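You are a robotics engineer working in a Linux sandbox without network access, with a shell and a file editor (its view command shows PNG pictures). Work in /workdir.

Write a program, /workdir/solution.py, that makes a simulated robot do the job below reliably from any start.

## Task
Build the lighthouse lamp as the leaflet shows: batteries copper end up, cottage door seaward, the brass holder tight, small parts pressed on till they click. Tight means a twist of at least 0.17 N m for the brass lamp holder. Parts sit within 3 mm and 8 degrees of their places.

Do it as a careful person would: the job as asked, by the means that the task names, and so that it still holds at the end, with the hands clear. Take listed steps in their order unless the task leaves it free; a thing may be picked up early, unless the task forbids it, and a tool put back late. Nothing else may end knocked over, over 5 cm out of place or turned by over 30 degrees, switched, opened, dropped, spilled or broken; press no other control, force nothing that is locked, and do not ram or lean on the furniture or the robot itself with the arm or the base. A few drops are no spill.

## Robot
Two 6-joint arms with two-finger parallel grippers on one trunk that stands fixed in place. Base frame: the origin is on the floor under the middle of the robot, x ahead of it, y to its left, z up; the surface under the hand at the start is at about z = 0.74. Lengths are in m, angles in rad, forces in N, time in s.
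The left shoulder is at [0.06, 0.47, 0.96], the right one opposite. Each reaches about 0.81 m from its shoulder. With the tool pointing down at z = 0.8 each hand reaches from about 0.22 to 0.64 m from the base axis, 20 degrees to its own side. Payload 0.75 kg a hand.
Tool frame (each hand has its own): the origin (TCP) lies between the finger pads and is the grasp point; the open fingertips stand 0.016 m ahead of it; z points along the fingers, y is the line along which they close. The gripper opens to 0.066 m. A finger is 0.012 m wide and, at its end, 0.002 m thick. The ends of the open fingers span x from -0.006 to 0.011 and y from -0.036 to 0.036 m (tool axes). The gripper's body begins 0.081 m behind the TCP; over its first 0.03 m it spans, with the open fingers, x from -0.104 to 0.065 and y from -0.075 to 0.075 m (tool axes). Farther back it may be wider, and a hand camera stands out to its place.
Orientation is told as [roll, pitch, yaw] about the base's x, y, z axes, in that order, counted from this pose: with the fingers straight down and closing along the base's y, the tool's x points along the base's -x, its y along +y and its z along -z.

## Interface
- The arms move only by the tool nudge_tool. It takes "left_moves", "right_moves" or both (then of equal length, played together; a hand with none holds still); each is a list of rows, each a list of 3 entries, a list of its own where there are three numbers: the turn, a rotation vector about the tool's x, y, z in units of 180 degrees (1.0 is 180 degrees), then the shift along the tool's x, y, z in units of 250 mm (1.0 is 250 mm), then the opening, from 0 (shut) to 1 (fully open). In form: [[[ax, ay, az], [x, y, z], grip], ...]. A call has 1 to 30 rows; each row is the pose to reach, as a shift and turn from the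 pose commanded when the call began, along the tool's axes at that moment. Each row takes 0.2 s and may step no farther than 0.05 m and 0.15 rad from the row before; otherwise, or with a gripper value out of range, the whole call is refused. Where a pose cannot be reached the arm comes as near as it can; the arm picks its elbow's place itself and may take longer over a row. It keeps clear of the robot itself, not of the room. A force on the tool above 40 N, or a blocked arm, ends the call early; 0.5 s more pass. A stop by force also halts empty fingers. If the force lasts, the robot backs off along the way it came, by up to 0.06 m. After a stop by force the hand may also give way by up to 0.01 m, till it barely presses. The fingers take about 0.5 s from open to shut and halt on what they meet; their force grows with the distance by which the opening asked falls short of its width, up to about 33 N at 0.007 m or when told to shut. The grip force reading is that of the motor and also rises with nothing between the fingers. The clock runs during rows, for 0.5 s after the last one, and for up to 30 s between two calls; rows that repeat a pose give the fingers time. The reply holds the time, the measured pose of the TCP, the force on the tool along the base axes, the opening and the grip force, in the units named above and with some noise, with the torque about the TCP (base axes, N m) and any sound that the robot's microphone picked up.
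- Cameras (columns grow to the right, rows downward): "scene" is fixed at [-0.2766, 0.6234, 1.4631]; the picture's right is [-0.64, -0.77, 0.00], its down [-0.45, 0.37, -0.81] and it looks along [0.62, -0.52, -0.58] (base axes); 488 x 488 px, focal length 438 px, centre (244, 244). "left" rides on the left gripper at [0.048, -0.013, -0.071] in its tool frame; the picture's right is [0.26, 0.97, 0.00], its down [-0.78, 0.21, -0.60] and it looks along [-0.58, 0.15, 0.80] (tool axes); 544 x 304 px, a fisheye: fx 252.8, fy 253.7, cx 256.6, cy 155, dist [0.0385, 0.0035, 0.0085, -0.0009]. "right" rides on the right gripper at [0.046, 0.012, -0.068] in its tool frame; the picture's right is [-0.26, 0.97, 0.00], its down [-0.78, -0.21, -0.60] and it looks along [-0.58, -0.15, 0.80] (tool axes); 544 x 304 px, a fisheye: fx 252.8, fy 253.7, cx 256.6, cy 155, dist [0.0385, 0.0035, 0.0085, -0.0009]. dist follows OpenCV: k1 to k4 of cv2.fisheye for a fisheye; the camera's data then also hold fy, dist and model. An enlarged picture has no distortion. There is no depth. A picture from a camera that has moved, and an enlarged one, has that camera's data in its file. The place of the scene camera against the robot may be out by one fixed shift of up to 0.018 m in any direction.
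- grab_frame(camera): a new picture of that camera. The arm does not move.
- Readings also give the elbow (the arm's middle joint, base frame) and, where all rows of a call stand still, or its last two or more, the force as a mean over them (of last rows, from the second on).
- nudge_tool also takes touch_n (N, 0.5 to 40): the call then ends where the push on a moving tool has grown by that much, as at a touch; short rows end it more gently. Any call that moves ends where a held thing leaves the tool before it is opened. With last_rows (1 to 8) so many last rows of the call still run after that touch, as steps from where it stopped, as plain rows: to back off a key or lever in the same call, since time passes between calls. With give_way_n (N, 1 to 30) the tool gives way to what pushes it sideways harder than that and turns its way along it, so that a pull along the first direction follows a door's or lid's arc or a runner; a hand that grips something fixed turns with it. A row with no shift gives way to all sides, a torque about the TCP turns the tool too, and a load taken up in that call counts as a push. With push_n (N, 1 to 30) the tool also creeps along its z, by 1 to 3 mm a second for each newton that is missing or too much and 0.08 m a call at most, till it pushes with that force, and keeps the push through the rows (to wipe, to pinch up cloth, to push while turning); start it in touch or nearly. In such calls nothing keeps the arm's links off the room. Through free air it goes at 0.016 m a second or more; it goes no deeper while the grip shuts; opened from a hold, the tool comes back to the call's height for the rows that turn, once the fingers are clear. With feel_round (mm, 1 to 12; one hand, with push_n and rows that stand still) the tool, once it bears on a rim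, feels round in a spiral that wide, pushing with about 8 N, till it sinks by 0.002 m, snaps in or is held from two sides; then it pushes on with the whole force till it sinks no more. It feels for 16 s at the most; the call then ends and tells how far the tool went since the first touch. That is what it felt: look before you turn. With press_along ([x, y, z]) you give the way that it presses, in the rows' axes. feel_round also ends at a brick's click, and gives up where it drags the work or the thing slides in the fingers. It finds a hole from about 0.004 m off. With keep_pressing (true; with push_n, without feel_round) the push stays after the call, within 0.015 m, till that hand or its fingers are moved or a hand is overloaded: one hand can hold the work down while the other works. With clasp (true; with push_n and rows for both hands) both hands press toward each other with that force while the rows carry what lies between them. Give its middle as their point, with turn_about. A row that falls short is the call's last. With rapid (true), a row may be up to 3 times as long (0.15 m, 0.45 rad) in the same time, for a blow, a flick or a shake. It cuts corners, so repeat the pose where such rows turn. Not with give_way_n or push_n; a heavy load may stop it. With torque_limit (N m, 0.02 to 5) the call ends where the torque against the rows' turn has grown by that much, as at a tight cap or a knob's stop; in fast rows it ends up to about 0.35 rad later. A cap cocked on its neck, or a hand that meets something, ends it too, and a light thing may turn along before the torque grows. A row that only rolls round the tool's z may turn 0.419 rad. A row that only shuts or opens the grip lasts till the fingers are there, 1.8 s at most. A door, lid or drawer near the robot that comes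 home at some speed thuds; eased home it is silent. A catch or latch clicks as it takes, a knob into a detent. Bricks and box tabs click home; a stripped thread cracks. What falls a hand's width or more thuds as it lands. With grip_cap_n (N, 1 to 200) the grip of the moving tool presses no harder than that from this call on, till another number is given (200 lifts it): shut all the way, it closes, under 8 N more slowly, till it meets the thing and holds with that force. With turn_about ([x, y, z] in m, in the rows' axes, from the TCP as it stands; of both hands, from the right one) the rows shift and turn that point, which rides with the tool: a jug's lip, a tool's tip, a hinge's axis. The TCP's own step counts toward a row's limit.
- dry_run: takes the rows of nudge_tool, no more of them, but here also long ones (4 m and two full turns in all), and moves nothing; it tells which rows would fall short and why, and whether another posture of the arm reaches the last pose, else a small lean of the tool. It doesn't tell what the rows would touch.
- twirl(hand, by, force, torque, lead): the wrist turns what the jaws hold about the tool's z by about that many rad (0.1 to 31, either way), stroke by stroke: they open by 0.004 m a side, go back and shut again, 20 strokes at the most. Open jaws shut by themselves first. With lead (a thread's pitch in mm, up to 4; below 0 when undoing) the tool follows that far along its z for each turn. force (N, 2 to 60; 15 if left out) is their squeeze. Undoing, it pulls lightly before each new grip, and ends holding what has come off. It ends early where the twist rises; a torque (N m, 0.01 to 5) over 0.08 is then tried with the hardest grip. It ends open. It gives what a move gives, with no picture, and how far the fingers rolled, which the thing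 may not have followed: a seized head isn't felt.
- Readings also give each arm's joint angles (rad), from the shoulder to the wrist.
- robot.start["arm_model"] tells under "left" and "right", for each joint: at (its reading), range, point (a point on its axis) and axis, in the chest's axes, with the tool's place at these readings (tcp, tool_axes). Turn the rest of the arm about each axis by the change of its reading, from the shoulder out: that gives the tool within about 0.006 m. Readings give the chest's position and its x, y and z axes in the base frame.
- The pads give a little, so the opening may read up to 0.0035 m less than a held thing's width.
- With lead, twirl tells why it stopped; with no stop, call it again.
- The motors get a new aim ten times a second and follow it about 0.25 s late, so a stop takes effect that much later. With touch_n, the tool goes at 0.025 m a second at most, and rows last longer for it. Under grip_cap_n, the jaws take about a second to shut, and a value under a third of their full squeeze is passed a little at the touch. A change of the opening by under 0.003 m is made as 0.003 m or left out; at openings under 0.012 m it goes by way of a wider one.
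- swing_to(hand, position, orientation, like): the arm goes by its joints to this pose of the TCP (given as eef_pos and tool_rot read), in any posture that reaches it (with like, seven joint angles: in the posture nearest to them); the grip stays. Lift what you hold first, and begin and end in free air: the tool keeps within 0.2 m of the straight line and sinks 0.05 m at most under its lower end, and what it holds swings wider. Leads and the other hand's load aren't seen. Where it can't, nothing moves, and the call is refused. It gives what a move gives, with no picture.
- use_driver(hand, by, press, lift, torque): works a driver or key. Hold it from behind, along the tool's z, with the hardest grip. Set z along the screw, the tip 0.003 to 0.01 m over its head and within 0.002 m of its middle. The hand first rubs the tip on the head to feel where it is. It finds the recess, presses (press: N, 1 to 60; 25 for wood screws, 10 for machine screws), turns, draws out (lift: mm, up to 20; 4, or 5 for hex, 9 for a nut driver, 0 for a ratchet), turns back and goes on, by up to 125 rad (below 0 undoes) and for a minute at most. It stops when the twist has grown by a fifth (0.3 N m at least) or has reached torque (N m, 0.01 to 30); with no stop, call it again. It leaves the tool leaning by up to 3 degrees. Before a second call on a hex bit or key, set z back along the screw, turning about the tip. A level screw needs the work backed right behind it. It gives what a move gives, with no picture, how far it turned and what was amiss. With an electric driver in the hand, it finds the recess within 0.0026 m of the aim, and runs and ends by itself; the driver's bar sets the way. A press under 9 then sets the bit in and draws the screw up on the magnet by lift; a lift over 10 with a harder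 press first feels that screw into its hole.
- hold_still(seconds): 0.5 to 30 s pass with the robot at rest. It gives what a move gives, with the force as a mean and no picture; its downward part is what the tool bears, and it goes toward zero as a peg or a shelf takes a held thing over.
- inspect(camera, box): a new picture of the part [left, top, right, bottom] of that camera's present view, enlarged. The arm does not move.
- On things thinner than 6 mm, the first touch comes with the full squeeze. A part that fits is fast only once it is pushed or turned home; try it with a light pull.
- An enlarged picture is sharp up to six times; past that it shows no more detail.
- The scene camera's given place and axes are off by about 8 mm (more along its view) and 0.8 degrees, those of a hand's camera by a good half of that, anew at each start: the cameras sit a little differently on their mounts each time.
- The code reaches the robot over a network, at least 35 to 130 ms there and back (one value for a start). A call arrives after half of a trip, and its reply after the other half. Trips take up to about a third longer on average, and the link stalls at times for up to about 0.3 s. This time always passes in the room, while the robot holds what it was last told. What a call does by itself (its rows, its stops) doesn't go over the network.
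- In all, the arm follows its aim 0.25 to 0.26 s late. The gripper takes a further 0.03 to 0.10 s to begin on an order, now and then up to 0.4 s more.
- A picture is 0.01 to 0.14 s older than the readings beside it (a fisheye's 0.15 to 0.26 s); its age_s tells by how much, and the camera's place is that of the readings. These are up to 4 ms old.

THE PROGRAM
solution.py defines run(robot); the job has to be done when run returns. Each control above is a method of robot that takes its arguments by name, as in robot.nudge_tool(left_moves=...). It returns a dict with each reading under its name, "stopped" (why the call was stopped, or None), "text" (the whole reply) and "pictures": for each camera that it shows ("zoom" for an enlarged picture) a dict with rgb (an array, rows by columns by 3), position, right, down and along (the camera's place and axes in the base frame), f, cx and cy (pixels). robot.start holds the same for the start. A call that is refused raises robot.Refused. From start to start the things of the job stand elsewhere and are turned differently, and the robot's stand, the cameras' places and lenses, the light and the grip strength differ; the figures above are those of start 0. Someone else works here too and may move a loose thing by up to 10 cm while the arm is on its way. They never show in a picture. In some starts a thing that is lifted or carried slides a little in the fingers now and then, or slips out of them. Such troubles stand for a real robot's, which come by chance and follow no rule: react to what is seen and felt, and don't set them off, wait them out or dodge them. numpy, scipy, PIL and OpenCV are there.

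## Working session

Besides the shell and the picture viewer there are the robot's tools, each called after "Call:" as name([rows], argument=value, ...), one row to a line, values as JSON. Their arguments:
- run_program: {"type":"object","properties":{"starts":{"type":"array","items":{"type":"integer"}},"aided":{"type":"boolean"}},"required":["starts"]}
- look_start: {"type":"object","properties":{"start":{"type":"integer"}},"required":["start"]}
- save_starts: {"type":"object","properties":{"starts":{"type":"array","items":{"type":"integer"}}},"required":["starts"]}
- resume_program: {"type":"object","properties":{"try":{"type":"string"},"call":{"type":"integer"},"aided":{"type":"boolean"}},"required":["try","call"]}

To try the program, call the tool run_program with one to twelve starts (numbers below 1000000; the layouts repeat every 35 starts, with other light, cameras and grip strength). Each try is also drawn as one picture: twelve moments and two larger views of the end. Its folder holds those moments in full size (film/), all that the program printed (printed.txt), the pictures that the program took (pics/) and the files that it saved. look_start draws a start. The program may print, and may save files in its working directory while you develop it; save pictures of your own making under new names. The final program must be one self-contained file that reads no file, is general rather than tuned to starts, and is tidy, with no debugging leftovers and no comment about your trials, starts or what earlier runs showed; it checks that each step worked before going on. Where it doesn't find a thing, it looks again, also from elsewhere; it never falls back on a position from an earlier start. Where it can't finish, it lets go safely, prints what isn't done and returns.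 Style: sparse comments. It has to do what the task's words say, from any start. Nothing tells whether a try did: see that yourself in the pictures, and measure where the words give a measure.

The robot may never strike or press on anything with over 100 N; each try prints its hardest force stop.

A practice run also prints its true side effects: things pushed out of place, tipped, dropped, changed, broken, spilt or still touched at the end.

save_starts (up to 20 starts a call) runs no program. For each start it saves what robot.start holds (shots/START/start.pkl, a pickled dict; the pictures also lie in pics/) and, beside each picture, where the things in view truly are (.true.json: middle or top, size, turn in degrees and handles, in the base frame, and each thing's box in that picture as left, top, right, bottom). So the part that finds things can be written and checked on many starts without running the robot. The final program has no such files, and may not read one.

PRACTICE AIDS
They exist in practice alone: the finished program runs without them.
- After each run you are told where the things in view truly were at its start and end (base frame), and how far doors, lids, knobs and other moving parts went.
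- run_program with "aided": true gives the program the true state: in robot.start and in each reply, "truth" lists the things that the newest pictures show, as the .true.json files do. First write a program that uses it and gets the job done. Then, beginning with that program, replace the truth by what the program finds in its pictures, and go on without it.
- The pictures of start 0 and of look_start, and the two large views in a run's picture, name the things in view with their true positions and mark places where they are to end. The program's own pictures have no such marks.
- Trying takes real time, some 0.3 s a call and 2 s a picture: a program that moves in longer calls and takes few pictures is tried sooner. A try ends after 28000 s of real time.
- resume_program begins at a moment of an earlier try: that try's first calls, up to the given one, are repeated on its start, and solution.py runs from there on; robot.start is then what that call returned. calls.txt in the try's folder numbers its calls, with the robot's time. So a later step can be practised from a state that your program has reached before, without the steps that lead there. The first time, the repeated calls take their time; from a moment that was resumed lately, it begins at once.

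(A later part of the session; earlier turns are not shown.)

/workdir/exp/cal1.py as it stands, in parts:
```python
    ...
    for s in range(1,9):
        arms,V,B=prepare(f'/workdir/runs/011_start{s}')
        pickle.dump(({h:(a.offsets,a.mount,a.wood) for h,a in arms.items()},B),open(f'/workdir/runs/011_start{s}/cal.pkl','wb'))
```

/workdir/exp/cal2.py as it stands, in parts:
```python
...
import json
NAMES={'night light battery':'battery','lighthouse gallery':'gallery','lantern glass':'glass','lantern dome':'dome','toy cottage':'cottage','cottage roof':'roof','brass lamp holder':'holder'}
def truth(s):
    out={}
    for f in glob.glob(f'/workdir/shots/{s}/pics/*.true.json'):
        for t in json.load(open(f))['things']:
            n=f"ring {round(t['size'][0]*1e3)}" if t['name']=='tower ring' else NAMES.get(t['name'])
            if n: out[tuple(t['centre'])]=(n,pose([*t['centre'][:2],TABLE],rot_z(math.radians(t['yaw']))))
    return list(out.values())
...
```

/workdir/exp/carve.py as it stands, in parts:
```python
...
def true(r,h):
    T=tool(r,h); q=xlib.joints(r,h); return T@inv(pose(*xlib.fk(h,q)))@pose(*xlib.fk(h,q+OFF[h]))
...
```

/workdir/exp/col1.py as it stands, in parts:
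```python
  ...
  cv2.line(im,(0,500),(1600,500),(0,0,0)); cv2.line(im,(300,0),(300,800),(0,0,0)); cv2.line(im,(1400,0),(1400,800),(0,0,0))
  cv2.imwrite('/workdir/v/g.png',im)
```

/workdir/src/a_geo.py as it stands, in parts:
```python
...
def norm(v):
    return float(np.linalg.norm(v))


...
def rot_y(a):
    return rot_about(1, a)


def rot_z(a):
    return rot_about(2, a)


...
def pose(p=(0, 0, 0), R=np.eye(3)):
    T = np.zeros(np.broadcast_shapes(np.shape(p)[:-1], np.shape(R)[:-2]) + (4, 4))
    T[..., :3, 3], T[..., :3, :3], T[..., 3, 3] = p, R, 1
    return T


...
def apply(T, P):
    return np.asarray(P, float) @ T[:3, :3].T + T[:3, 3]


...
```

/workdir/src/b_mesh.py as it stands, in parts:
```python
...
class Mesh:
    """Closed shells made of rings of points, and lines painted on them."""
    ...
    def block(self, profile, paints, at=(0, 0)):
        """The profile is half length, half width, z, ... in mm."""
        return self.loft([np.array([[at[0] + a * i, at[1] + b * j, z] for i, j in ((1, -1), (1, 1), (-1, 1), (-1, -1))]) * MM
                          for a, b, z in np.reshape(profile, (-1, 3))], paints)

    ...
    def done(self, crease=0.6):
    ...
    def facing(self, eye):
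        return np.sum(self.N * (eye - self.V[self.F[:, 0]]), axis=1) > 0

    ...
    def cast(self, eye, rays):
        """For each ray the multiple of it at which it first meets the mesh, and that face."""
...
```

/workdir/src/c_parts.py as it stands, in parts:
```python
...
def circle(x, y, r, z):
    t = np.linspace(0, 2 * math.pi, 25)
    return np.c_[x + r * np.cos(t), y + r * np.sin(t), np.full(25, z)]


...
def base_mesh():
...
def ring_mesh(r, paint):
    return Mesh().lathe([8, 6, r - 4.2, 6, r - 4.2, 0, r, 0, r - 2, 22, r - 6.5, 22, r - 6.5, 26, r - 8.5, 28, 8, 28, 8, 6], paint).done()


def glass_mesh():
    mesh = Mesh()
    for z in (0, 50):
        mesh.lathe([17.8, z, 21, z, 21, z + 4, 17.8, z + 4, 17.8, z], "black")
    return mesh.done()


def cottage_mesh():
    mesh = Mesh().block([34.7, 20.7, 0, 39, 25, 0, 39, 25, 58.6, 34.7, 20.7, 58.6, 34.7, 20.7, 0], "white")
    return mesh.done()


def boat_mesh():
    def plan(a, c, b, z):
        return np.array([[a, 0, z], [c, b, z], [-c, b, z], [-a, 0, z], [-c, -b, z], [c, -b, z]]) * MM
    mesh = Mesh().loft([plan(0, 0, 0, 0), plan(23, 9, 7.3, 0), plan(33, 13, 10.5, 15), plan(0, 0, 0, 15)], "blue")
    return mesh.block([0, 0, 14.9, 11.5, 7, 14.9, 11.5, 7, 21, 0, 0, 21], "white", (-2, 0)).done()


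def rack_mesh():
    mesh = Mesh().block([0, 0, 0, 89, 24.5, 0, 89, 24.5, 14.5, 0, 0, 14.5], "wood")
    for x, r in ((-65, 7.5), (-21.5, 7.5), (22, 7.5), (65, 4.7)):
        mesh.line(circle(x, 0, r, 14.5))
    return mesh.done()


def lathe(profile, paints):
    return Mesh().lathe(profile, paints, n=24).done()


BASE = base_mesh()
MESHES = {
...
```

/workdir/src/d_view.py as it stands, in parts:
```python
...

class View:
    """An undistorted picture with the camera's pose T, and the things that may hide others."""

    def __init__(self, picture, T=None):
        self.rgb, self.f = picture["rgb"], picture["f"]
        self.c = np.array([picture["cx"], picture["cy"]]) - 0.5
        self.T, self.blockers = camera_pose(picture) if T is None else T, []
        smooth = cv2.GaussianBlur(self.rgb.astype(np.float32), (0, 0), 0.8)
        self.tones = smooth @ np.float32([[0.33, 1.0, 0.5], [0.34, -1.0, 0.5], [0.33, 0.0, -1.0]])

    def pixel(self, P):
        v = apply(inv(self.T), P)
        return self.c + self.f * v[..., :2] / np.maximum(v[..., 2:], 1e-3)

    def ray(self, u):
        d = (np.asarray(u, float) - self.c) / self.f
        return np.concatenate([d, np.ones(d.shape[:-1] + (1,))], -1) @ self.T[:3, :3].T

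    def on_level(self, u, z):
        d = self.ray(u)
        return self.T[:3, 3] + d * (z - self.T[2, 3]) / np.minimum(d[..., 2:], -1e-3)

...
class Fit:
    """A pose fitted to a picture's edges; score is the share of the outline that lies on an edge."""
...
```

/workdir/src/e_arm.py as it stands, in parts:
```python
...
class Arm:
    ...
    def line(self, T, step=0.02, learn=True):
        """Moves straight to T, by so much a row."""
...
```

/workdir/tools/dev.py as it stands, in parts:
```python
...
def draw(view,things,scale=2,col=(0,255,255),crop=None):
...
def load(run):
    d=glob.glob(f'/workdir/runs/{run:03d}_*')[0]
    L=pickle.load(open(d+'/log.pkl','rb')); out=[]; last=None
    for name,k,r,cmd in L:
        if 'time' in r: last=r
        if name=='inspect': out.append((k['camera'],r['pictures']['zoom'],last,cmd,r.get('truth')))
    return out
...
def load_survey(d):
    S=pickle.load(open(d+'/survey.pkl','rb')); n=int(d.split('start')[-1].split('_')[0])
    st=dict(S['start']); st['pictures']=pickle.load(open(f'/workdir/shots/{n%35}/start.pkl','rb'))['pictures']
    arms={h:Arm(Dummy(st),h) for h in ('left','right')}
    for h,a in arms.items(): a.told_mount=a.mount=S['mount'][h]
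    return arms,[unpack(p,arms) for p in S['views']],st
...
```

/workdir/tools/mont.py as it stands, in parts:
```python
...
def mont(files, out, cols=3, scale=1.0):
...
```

```bash
cd /workdir; python3 - <<'E'
s=open('src/c_parts.py').read()
s=s[:s.index('BASE = base_mesh()')]
s=s.replace('''def glass_mesh():
    mesh = Mesh()
    for z in (0, 50):
        mesh.lathe([17.8, z, 21, z, 21, z + 4, 17.8, z + 4, 17.8, z], "black")
    return mesh.done()


''','')
s=s.replace('''    mesh = Mesh().block([34.7, 20.7, 0, 39, 25, 0, 39, 25, 58.6, 34.7, 20.7, 58.6, 34.7, 20.7, 0], "white")
    return mesh.done()
''','''    return Mesh().block([34.7, 20.7, 0, 39, 25, 0, 39, 25, 58.6, 34.7, 20.7, 58.6, 34.7, 20.7, 0], ["white"] * 3 + ["any"]).done()


def roof_mesh():
    mesh = Mesh().block([0, 0, 0, 34, 20, 0, 34, 20, 7.3, 43, 27.9, 7.3, 43, 27.9, 15.3, 43, 8, 29.4, 0, 0, 29.4], "slate")
    return mesh.lathe([0, 29.3, 2.85, 29.3, 2.85, 37, 0, 37], "brass", n=12).done(0.5)


def dome_mesh():
    mesh = Mesh().lathe([0, 0, 17, 0, 17, 7, 25, 7, 25, 16, 17.6, 24.5, 8, 29.3, 0, 30.3], "red")
    return mesh.lathe([0, 30, 2.9, 30, 2.9, 38, 0, 38], "brass", n=12).done()
''')
s=s.replace('''0, 0, 14.5], "wood")
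    for x, r in ((-65, 7.5), (-21.5, 7.5), (22, 7.5), (65, 4.7)):
        mesh.line(circle(x, 0, r, 14.5))
''','''0, 0, 14.5], "any")
    for x, r in ((-65, 7.5), (-21.5, 7.5), (22, 7.5), (65, 4.7)):
        mesh.lathe([r, 14.5, r, 14.6, 0, 14.6], "hole", (x, 0), 16)
''')
s+='''class Kind:
    """A sort of part: its shape, the paint it is spotted by, and the tilts at which it rests on the table."""

    def __init__(self, name, mesh, paint, tilts=(0,), turns=0, count=1):
        self.name, self.mesh, self.paint, self.turns, self.count = name, mesh, paint, turns, count
        self.tilts, self.size = np.radians(tilts), mesh.V.max(0)

    def resting(self, xy, tilt, yaw):
        R = rot_z(yaw) @ rot_y(tilt)
        return pose([*(xy[:2] - (R @ self.mesh.middle)[:2]), TABLE - (self.mesh.V @ R[2]).min()], R)

    def yaws(self, tilt):
        """The turns about the vertical that look different."""
        return np.arange(0, 2 * math.pi / (1 if tilt else self.turns), math.pi / 12) if tilt or self.turns else [0.0]


BASE = base_mesh()
KINDS = {kind.name: kind for kind in [
    Kind("battery", lathe([0, 0, 6.9, 0, 6.9, 33, 6.9, 48.3, 2.4, 48.3, 2.4, 50, 0, 50], ["navy"] * 2 + ["copper"] * 2 + ["any"] * 2),
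         "navy", (0, 90), count=3),
    Kind("buoy", lathe([0, 9, 3.4, 9, 3.4, 1.25, 4.65, 0, 10, 0, 10, 11, 4, 26, 3, 30, 0, 30], "yellow"), "brass", (0, 90, 110)),
    Kind("boat", boat_mesh(), "navy", turns=1),
    Kind("cottage", cottage_mesh(), "white", turns=2),
    Kind("roof", roof_mesh(), "slate", turns=2),
    Kind("chimney", lathe([0, 9, 3.3, 9, 3.3, 1.2, 4.5, 0, 7, 0, 7, 18.4, 0, 18.4], "copper"), "copper", (0, 90)),
    *(Kind(f"ring {2 * r + 1}", ring_mesh(r, paint), paint) for r, paint in zip(range(29, 20, -2), itertools.cycle(("white", "red")))),
    Kind("gallery", lathe([4, 0, 21, 0, 28, 7, 28, 18.8, 23.6, 18.8, 21.7, 16.9, 21.7, 11.5, 4, 11.5, 4, 0], "black"), "black"),
    Kind("holder", lathe([0, 0, 8.4, 0, 8.4, 9, 11.7, 9, 11.7, 22, 4.2, 22, 4.2, 14, 0, 14], "brass"), "brass"),
    Kind("bulb", lathe([0, 0, 4, 0, 4, 7, 8, 7, 8, 17, 8, 23, 4.8, 29, 0, 30], ["white"] * 4 + ["cream"] * 3), "white", (90,)),
    Kind("glass", lathe([17.8, 0, 21, 0, 21, 4, 21, 50, 21, 54, 17.8, 54, 17.8, 50, 17.8, 4, 17.8, 0],
                        ["black", "black", "glass", "black", "black", "black", "glass", "black"]), "black"),
    Kind("dome", dome_mesh(), "red"),
    Kind("finial", lathe([0, 9, 3.3, 9, 3.3, 1.2, 4.5, 0, 6.8, 0, 6.8, 11.5, 3.5, 17.2, 0, 20], "brass"), "brass", (0, 90)),
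    Kind("rack", rack_mesh(), "hole", turns=1)]}


class Thing:
    def __init__(self, kind, T, quality=0.0):
        self.kind, self.mesh, self.T, self.quality = kind, kind.mesh, T, quality

    @property
    def middle(self):
        return apply(self.T, self.mesh.middle)


'''
open('src/c_parts.py','w').write(s)
s=open('src/d_view.py').read()
s=s.replace('''class View:
    """An''','''# Against the table's colour: redness, blueness and log brightness, then their spreads.
PAINTS = {
    "white": (-0.10, 0.28, 0.30, 0.035, 0.07, 0.28), "cream": (-0.07, -0.06, 0.35, 0.035, 0.12, 0.15),
    "slate": (-0.19, 0.50, -0.13, 0.035, 0.07, 0.17), "black": (-0.12, 0.45, -1.00, 0.08, 0.22, 0.22),
    "glass": (-0.04, -0.10, -0.45, 0.04, 0.14, 0.30), "hole": (0.00, 0.00, -0.90, 0.06, 0.16, 0.20),
    "red": (0.85, 0.14, -0.50, 0.16, 0.16, 0.22), "copper": (0.31, -0.32, -0.40, 0.09, 0.17, 0.22),
    "brass": (0.00, -0.55, -0.40, 0.07, 0.22, 0.27), "yellow": (0.02, -0.75, -0.15, 0.05, 0.20, 0.20),
    "navy": (-0.22, 1.00, -0.55, 0.11, 0.18, 0.17), "blue": (-0.42, 1.00, -0.30, 0.09, 0.16, 0.20),
    "land": (-0.30, -0.10, -0.12, 0.035, 0.07, 0.17), "sea": (-0.38, 0.66, 0.12, 0.035, 0.06, 0.15)}


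def likeness(colours, mean, spread):
    return -3 * np.log1p(np.sum(np.square((colours - mean) / spread), -1) / 4) - np.log(spread).sum(-1)


class View:
    """An''')
s=s.replace('''    def pixel(self, P):''','''    def weigh_colours(self, wood):
        """For each paint, how much likelier it is than the table at each pixel; nothing where the fingers are."""
        c = cv2.GaussianBlur(self.rgb.astype(np.float32), (0, 0), 0.8) / np.float32(wood)
        level = c.mean(2) + 0.25
        w = np.log(level / 1.25)
        colours = np.dstack([(c[..., 0] - c[..., 1]) / level + 0.085 * w, (c[..., 2] - c[..., 1]) / level - 0.27 * w, w])
        shade = np.clip(-w, 0, 0.7)[..., None]
        table = likeness(colours, np.float32([0.008, -0.01, 0]), np.float32([0.02, 0.05, 0.22]) + shade * np.float32([0.03, 0.12, 0]))
        self.free = 1 - cv2.dilate(self.mask(self.blockers), np.ones((5, 5)))
        self.evidence = {name: np.clip(likeness(colours, np.float32(v[:3]), np.float32(v[3:])) - table, -4, 14) for name, v in PAINTS.items()}
        best = np.max(list(self.evidence.values()), 0)
        self.evidence = {name: np.clip(np.minimum(e, e - best + 5) / 3, -1, 1) * self.free for name, e in self.evidence.items()}
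        self.evidence["any"], self.bare = np.zeros_like(w), (best < 3) & (self.free > 0)

    def mask(self, things):
        image = np.zeros(self.rgb.shape[:2], np.uint8)
        for mesh, T in things:
            corners = np.clip(self.pixel(apply(T, mesh.V)), -9000, 9000).round().astype(np.int32)
            for face in corners[mesh.F[mesh.facing(apply(inv(T), self.T[:3, 3]))]]:
                cv2.fillConvexPoly(image, face, 1)
        return image

    def render(self, mesh, T, across=20):
        """A grid of pixels on the mesh, their paints, and the area that each stands for."""
        u = self.pixel(apply(T, mesh.V))
        low, size = u.min(0), np.ptp(u, axis=0)
        step = max(1.0, math.sqrt(size.prod()) / across)
        grid = low + step * (np.mgrid[:size[0] / step, :size[1] / step].reshape(2, -1).T + 0.5)
        depth, face = mesh.cast(apply(inv(T), self.T[:3, 3]), self.ray(grid) @ T[:3, :3])
        return grid[depth < 9], mesh.paint[face[depth < 9]], step * step

    def support(self, u, paint):
        """The evidence for these paints at these pixels, which may be stacked along a first axis."""
        u, out = np.reshape(u, (-1, len(paint), 2)).astype(np.float32), 0
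        for name in np.unique(paint):
            out += cv2.remap(self.evidence[name], u[:, paint == name], None, cv2.INTER_NEAREST).sum(1)
        return out

    def pixel(self, P):''')
open('src/d_view.py','w').write(s)
E
cat > src/f_see.py <<'E'
# ---------------------------------------------------------------- finding things

def on_table(P):
    return (P[..., 0] > 0.15) & (P[..., 0] < 0.86) & (np.abs(P[..., 1]) < 0.78)


def judge(view, thing):
    """The share of the thing that is in view, and how well the colours there agree."""
    u, paint, _ = view.render(thing.mesh, thing.T)
    if not len(u):
        return 0.0, 0.0
    seen = cv2.remap(view.free, u[None].astype(np.float32), None, cv2.INTER_NEAREST)[0] > 0
    return seen.mean(), view.support(u, paint)[0] / max((seen & (paint != "any")).sum(), 1)


def guesses(view, kind, centre, area):
    """The resting poses of a kind that best cover a patch of its paint, with the evidence for each."""
    found, spot = [], view.on_level(centre, TABLE + kind.mesh.middle[2])
    for tilt in kind.tilts:
        for yaw in kind.yaws(tilt):
            T = kind.resting(spot, tilt, yaw)
            u, paint, each = view.render(kind.mesh, T, 60 if kind.name == "rack" else 16)
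            u, paint = u[paint != "any"], paint[paint != "any"]
            if not 0.3 < len(u) * each / area < 12:
                break
            reach = 0.3 * np.ptp(u, axis=0).max() + 2
            shifts = centre - u.mean(0) + np.mgrid[-1:1:13j, -1:1:13j].reshape(2, -1).T * reach
            if kind.name == "rack":
                shifts = centre - u
            score = view.support(u + shifts[:, None], paint) * each
            middle = apply(T, kind.mesh.middle)
            found.append((score.max(), kind.resting(view.on_level(view.pixel(middle) + shifts[score.argmax()], middle[2]), tilt, yaw)))
    return sorted(found, key=lambda item: -item[0])


def spot_things(view, kinds, within=None):
    """Everything in a picture that looks like one of these kinds."""
    found = []
    for paint in {kind.paint for kind in kinds}:
        evidence = np.maximum(view.evidence[paint], view.evidence[{"navy": "blue", "brass": "yellow"}.get(paint, paint)])
        patches = cv2.morphologyEx((evidence > 0.6).astype(np.uint8), cv2.MORPH_CLOSE, np.ones((3, 3)))
        _, _, stats, centres = cv2.connectedComponentsWithStats(patches)
        for area, centre in zip(stats[1:, 4], centres[1:]):
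            spot = view.on_level(centre, TABLE + 0.015)
            true_area = area * (apply(inv(view.T), spot)[2] / view.f / MM) ** 2
            if not on_table(spot) or not 40 < true_area < 9000 or area < 25 or (within and norm(spot - within[0]) > within[1]):
                continue
            tries = [(score, kind, T) for kind in kinds if kind.paint == paint for score, T in guesses(view, kind, centre, area)[:2]]
            most = max([item[0] for item in tries] + [0.4 * area])
            for score, kind, T in tries:
                if score > 0.7 * most:
                    reach = np.clip(0.003 * view.f / norm(spot - view.T[:3, 3]), 5, 14)
                    fit = Fit(view, kind.mesh, T, [0.005, 0.005, 0.0012, 0.01, 0.01, 0.2], (reach, 0.6 * reach, 3), count=150)
                    thing = Thing(kind, fit.T)
                    share, agreement = judge(view, thing)
                    thing.quality = fit.score * max(agreement, 0) ** 0.5 * min(1, score / most) * (share > 0.75)
                    found += [thing] * (thing.quality > 0.4)
    return found


def choose(sightings, kinds):
    """The things that the sightings, a list for each picture, best agree on."""
    flat = [thing for things in sightings for thing in things]

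    def votes(thing):
        return sum(max([other.quality ** 6 for other in things if other.kind is thing.kind and norm(other.middle - thing.middle) < 0.016]
                       + [0]) for things in sightings) + 0.5 * thing.quality ** 6

    chosen = []
    for thing in sorted(flat, key=votes, reverse=True):
        if thing.kind in kinds and sum(other.kind is thing.kind for other in chosen) < thing.kind.count and all(
                norm((other.middle - thing.middle)[:2]) > 0.8 * (other.kind.size[1] + thing.kind.size[1]) + 0.004 for other in chosen):
            chosen.append(thing)
    return chosen


E
cat > exp/det1.py <<'E'
from cal1 import *
import json
NAMES={'night light battery':'battery','lighthouse gallery':'gallery','lantern glass':'glass','lantern dome':'dome','toy cottage':'cottage','cottage roof':'roof','brass lamp holder':'holder','night light bulb':'bulb','brass finial':'finial','toy buoy':'buoy','toy boat':'boat'}
def truth(s):
    out={}
    for f in glob.glob(f'/workdir/shots/{s}/pics/*.true.json'):
        for t in json.load(open(f))['things']:
            n=f"ring {round(t['size'][0]*1e3)}" if t['name']=='tower ring' else NAMES.get(t['name'],t['name'])
            out[tuple(t['centre'])]=(n,np.array(t['centre']))
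    return list(out.values())
ims=[]
for s in map(int,sys.argv[1:]):
    arms,V,st=load_survey(f'/workdir/runs/011_start{s}'); cal,B=pickle.load(open(f'/workdir/runs/011_start{s}/cal.pkl','rb'))
    for h,a in arms.items(): a.offsets,a.mount,a.wood=cal[h]
    t=time.time(); S=[]; V=[v for v in V if v.tag=='survey']; K=list(KINDS.values())
    for v in V:
        v.arm.aim(v); v.blockers.append((BASE,B)); v.weigh_colours(v.arm.wood); S.append(spot_things(v,K)); v.evidence=None
        for th in S[-1]: th.view=v
    C=choose(S,K); TR=truth(s)
    print(s,round(time.time()-t),'s',len(C),'missing',[k.name for k in K if sum(c.kind is k for c in C)<k.count],'wrong',[(n,p) for n,p in TR if n in KINDS and not any(c.kind.name==n and norm(c.middle-p)<.02 for c in C)])
    print('  ',' '.join(f"{c.kind.name.replace(' ','')}:{c.quality:.2f}" for c in C))
    for c in sorted(C,key=lambda c:c.kind.name):
        c.view.blockers=[]; im=draw(c.view,[(c.mesh,c.T)],2,crop=12); ims.append(cv2.resize(im,None,fx=88/max(im.shape),fy=88/max(im.shape),interpolation=cv2.INTER_AREA))
    ims+=[ims[0]*0]*(20-len(C))
mont(ims,'/workdir/v/g.png',20)
E
cd exp; python3 det1.py 1 2 3 4 5 6 7 8
```

```text
Traceback (most recent call last):
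  File "/workdir/exp/det1.py", line 17, in <module>
    v.arm.aim(v); v.blockers.append((BASE,B)); v.weigh_colours(v.arm.wood); S.append(spot_things(v,K)); v.evidence=None
                                                                                     ~~~~~~~~~~~^^^^^
  File "/workdir/src/f_see.py", line 57, in spot_things
    found += [thing] * (thing.quality > 0.4)
             ~~~~~~~~^~~~~~~~~~~~~~~~~~~~~~~
TypeError: can't multiply sequence by non-int of type 'numpy.bool'
```

View /workdir/v/g.png

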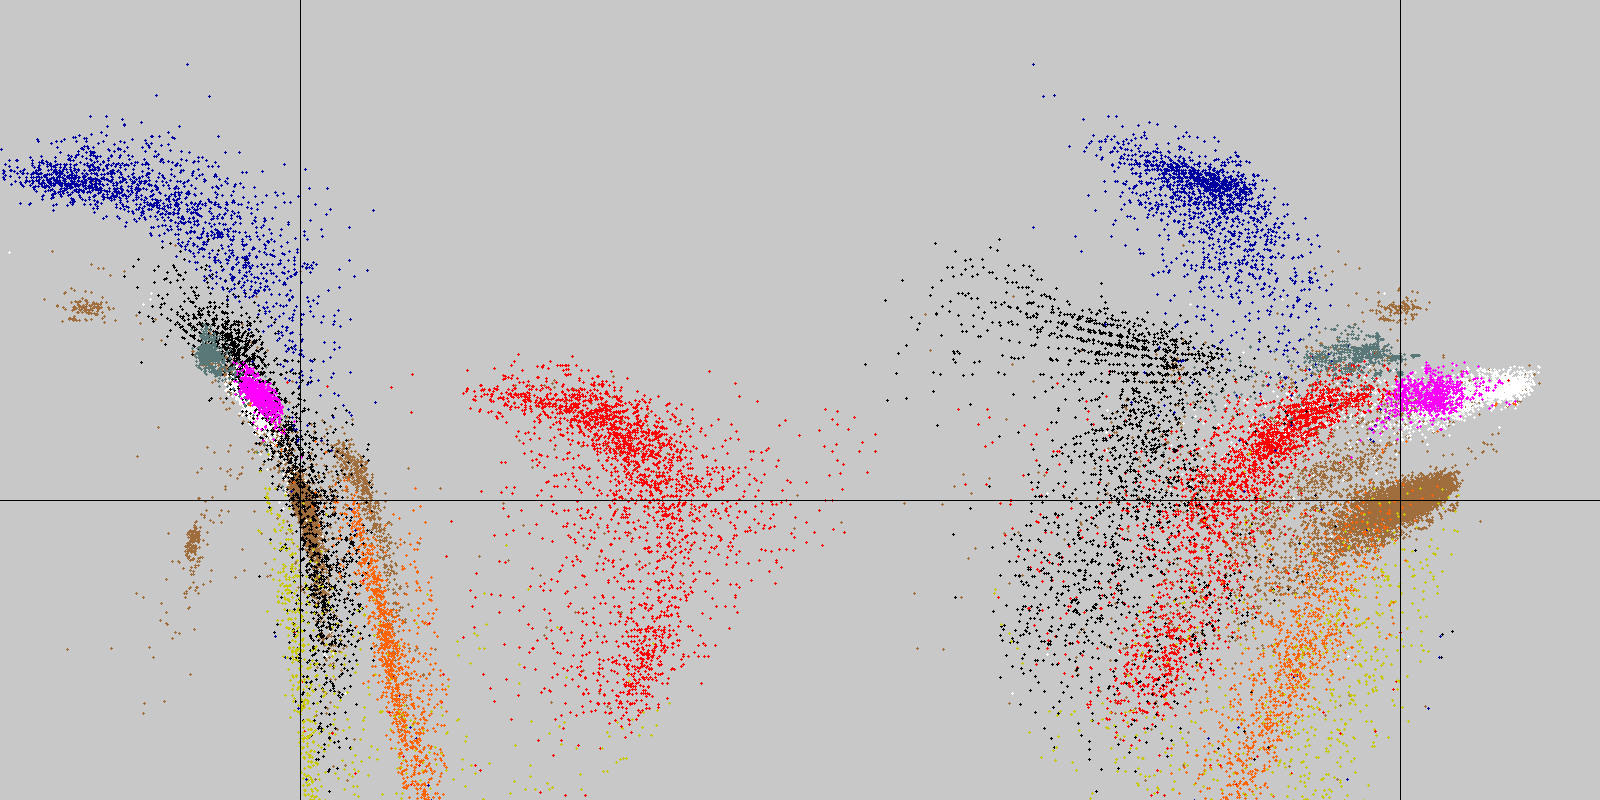

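```bash
cd /workdir; ls; wc -l src/* tools/* exp/*; cat src/a_geo.py src/b_mesh.py
```

```text
exp
pics
runs
shots
solution.py
src
start0
tools
v
     107 src/a_geo.py
      85 src/b_mesh.py
     118 src/c_parts.py
     161 src/d_view.py
     177 src/e_arm.py
      76 src/f_see.py
       0 tools/__pycache__
      24 tools/cam.py
      98 tools/dev.py
      13 tools/live.py
      12 tools/mont.py
      76 tools/xlib.py
      20 exp/base1.pkl
      38 exp/base1.py
     108 exp/base2.pkl
      24 exp/base2.py
     122 exp/base3.pkl
      16 exp/base3.py
      51 exp/cal1.py
    2652 exp/cal2.pkl
      28 exp/cal2.py
      32 exp/cal3.py
      12 exp/cal4.py
  169699 exp/carve.pkl
      23 exp/carve.py
      21 exp/carve2.py
       7 exp/chk.py
      29 exp/col1.py
      31 exp/col2.py
      25 exp/det1.py
      15 exp/err1.py
      46 exp/err2.py
      41 exp/fing1.py
      30 exp/fric1.py
      18 exp/fric2.py
      28 exp/fric3.py
     101 exp/obs7.pkl
      73 exp/parts1.py
      44 exp/parts2.py
      10 exp/parts3.py
      16 exp/stiff.py
  174307 total
"""Builds the lighthouse lamp of the leaflet with two soft arms, guided by their hand cameras."""
import itertools
import math

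import cv2
import numpy as np
from scipy.optimize import least_squares
from scipy.spatial.transform import Rotation

TABLE = 0.74
UP = np.array([0.0, 0.0, 1.0])
DOWN_TOOL = np.diag([-1.0, 1.0, -1.0])
MM = 0.001


class Trouble(Exception):
    """A step that did not work out and may be tried again."""


# ---------------------------------------------------------------- geometry

def norm(v):
    return float(np.linalg.norm(v))


def unit(v):
    return np.asarray(v, float) / max(norm(v), 1e-12)


def wrap(a):
    return (a + math.pi) % (2 * math.pi) - math.pi


def rot(v):
    return cv2.Rodrigues(np.asarray(v, float))[0]


def rotvec(R):
    return Rotation.from_matrix(R).as_rotvec()


def rot_about(axis, a):
    R, i, j = np.zeros(np.shape(a) + (3, 3)), (axis + 1) % 3, (axis + 2) % 3
    R[..., axis, axis] = 1
    R[..., i, i] = R[..., j, j] = np.cos(a)
    R[..., j, i], R[..., i, j] = np.sin(a), -np.sin(a)
    return R


def rot_y(a):
    return rot_about(1, a)


def rot_z(a):
    return rot_about(2, a)


def angle(a, b):
    return math.acos(np.clip(unit(a) @ unit(b), -1, 1))


def turn_onto(a, b):
    """The shortest turn that takes direction a to direction b."""
    return rot(unit(np.cross(a, b)) * angle(a, b))


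def pose(p=(0, 0, 0), R=np.eye(3)):
    T = np.zeros(np.broadcast_shapes(np.shape(p)[:-1], np.shape(R)[:-2]) + (4, 4))
    T[..., :3, 3], T[..., :3, :3], T[..., 3, 3] = p, R, 1
    return T


def spin(a):
    return pose(R=rot_z(a))


def inv(T):
    R = np.swapaxes(T[..., :3, :3], -1, -2)
    return pose(-(R @ T[..., :3, 3:])[..., 0], R)


def apply(T, P):
    return np.asarray(P, float) @ T[:3, :3].T + T[:3, 3]


def shifted(T, d):
    return pose(T[..., :3, 3] + d, T[..., :3, :3])


def moved(T, step):
    """T shifted by step[:3] and turned about its own origin by step[3:]."""
    return pose(T[:3, 3] + step[:3], rot(step[3:]) @ T[:3, :3])


def gap(A, B):
    """The step that takes pose B to pose A."""
    return np.concatenate([A[:3, 3] - B[:3, 3], rotvec(A[:3, :3] @ B[:3, :3].T)])


def between(A, B, count):
    return np.array([moved(A, gap(B, A) * k / count) for k in range(1, count + 1)])


def yaw_of(T):
    return math.atan2(T[1, 0], T[0, 0])


# ---------------------------------------------------------------- meshes

class Mesh:
    """Closed shells made of rings of points, and lines painted on them."""

    def __init__(self):
        self.V, self.F, self.paint = np.zeros((0, 3)), np.zeros((0, 3), int), []
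        self.lines = np.zeros((0, 3, 3))

    def loft(self, rings, paints):
        """Rings run anticlockwise seen from +z and follow the outside upward."""
        n, first = len(rings[0]), len(self.V)
        paints = [paints] * len(rings) if isinstance(paints, str) else paints
        self.V = np.vstack([self.V, *rings])
        i, j = np.arange(n), (np.arange(n) + 1) % n
        for k in range(len(rings) - 1):
            a, b = first + k * n, first + (k + 1) * n
            self.F = np.vstack([self.F, np.c_[a + i, a + j, b + j], np.c_[a + i, b + j, b + i]])
            self.paint += [paints[k]] * (2 * n)
        return self

    def lathe(self, profile, paints, at=(0, 0), n=32):
        """The profile is r, z, r, z, ... in mm."""
        t = np.arange(n) * 2 * math.pi / n
        return self.loft([np.c_[at[0] + r * np.cos(t), at[1] + r * np.sin(t), np.full(n, z)] * MM
                          for r, z in np.reshape(profile, (-1, 2))], paints)

    def block(self, profile, paints, at=(0, 0)):
        """The profile is half length, half width, z, ... in mm."""
        return self.loft([np.array([[at[0] + a * i, at[1] + b * j, z] for i, j in ((1, -1), (1, 1), (-1, 1), (-1, -1))]) * MM
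                          for a, b, z in np.reshape(profile, (-1, 3))], paints)

    def line(self, points, normal=UP):
        P = np.asarray(points, float) * MM
        self.lines = np.vstack([self.lines, np.stack([P[:-1], P[1:], np.broadcast_to(normal, P[1:].shape)], 1)])
        return self

    def done(self, crease=0.6):
        self.V, index = np.unique(np.round(self.V, 6) + 0.0, axis=0, return_inverse=True)
        F = index.ravel()[self.F]
        N = np.cross(self.V[F[:, 1]] - self.V[F[:, 0]], self.V[F[:, 2]] - self.V[F[:, 0]])
        keep = np.linalg.norm(N, axis=1) > 1e-12
        self.F, self.paint = F[keep], np.array(self.paint)[keep]
        self.N = N[keep] / np.linalg.norm(N[keep], axis=1)[:, None]
        owner = {(int(f[k]), int(f[(k + 1) % 3])): i for i, f in enumerate(self.F) for k in range(3)}
        E = np.array([(a, b, i, owner[b, a]) for (a, b), i in owner.items() if a < b and (b, a) in owner])
        bend = np.sum(self.N[E[:, 2]] * self.N[E[:, 3]], axis=1)
        painted = self.paint[E[:, 2]] != self.paint[E[:, 3]]
        keep = (bend < 0.99999) | painted
        self.E, self.sharp = E[keep], ((bend < math.cos(crease)) | painted)[keep]
        self.middle = (self.V.min(0) + self.V.max(0)) / 2
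        self.radius = np.linalg.norm(self.V - self.middle, axis=1).max()
        return self

    def facing(self, eye):
        return np.sum(self.N * (eye - self.V[self.F[:, 0]]), axis=1) > 0

    def edges(self, eye):
        """Ends of the edges that show from the eye, with 1 for outlines and paint and less for creases."""
        front = self.facing(eye)
        a, b = front[self.E[:, 2]], front[self.E[:, 3]]
        keep = (a != b) | (a & self.sharp)
        E = self.E[keep]
        weight = np.where((a != b)[keep] | (self.paint[E[:, 2]] != self.paint[E[:, 3]]), 1.0, 0.4)
        L = self.lines[np.sum(self.lines[:, 2] * (eye - self.lines[:, 0]), axis=1) > 0]
        return (np.vstack([self.V[E[:, 0]], L[:, 0]]), np.vstack([self.V[E[:, 1]], L[:, 1]]),
                np.concatenate([weight, np.ones(len(L))]))

    def cast(self, eye, rays):
        """For each ray the multiple of it at which it first meets the mesh, and that face."""
        depth, face = np.full(len(rays), np.inf), np.zeros(len(rays), int)
        to = self.middle - eye
        near = np.flatnonzero(np.linalg.norm(np.cross(rays, to), axis=1) < self.radius * np.linalg.norm(rays, axis=1))
        front = np.flatnonzero(self.facing(eye))
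        if len(near) and len(front):
            a, b, c = (self.V[self.F[front, k]] - eye for k in range(3))
            D = rays[near]
            i, j = np.nonzero((D @ np.cross(a, b).T <= 0) & (D @ np.cross(b, c).T <= 0) & (D @ np.cross(c, a).T <= 0))
            N = self.N[front[j]]
            t = np.sum(N * a[j], axis=1) / np.minimum(np.sum(N * D[i], axis=1), -1e-12)
            order = np.argsort(-t)
            depth[near[i[order]]], face[near[i[order]]] = t[order], front[j[order]]
        return depth, face

wc: tools/__pycache__: Is a directory
```

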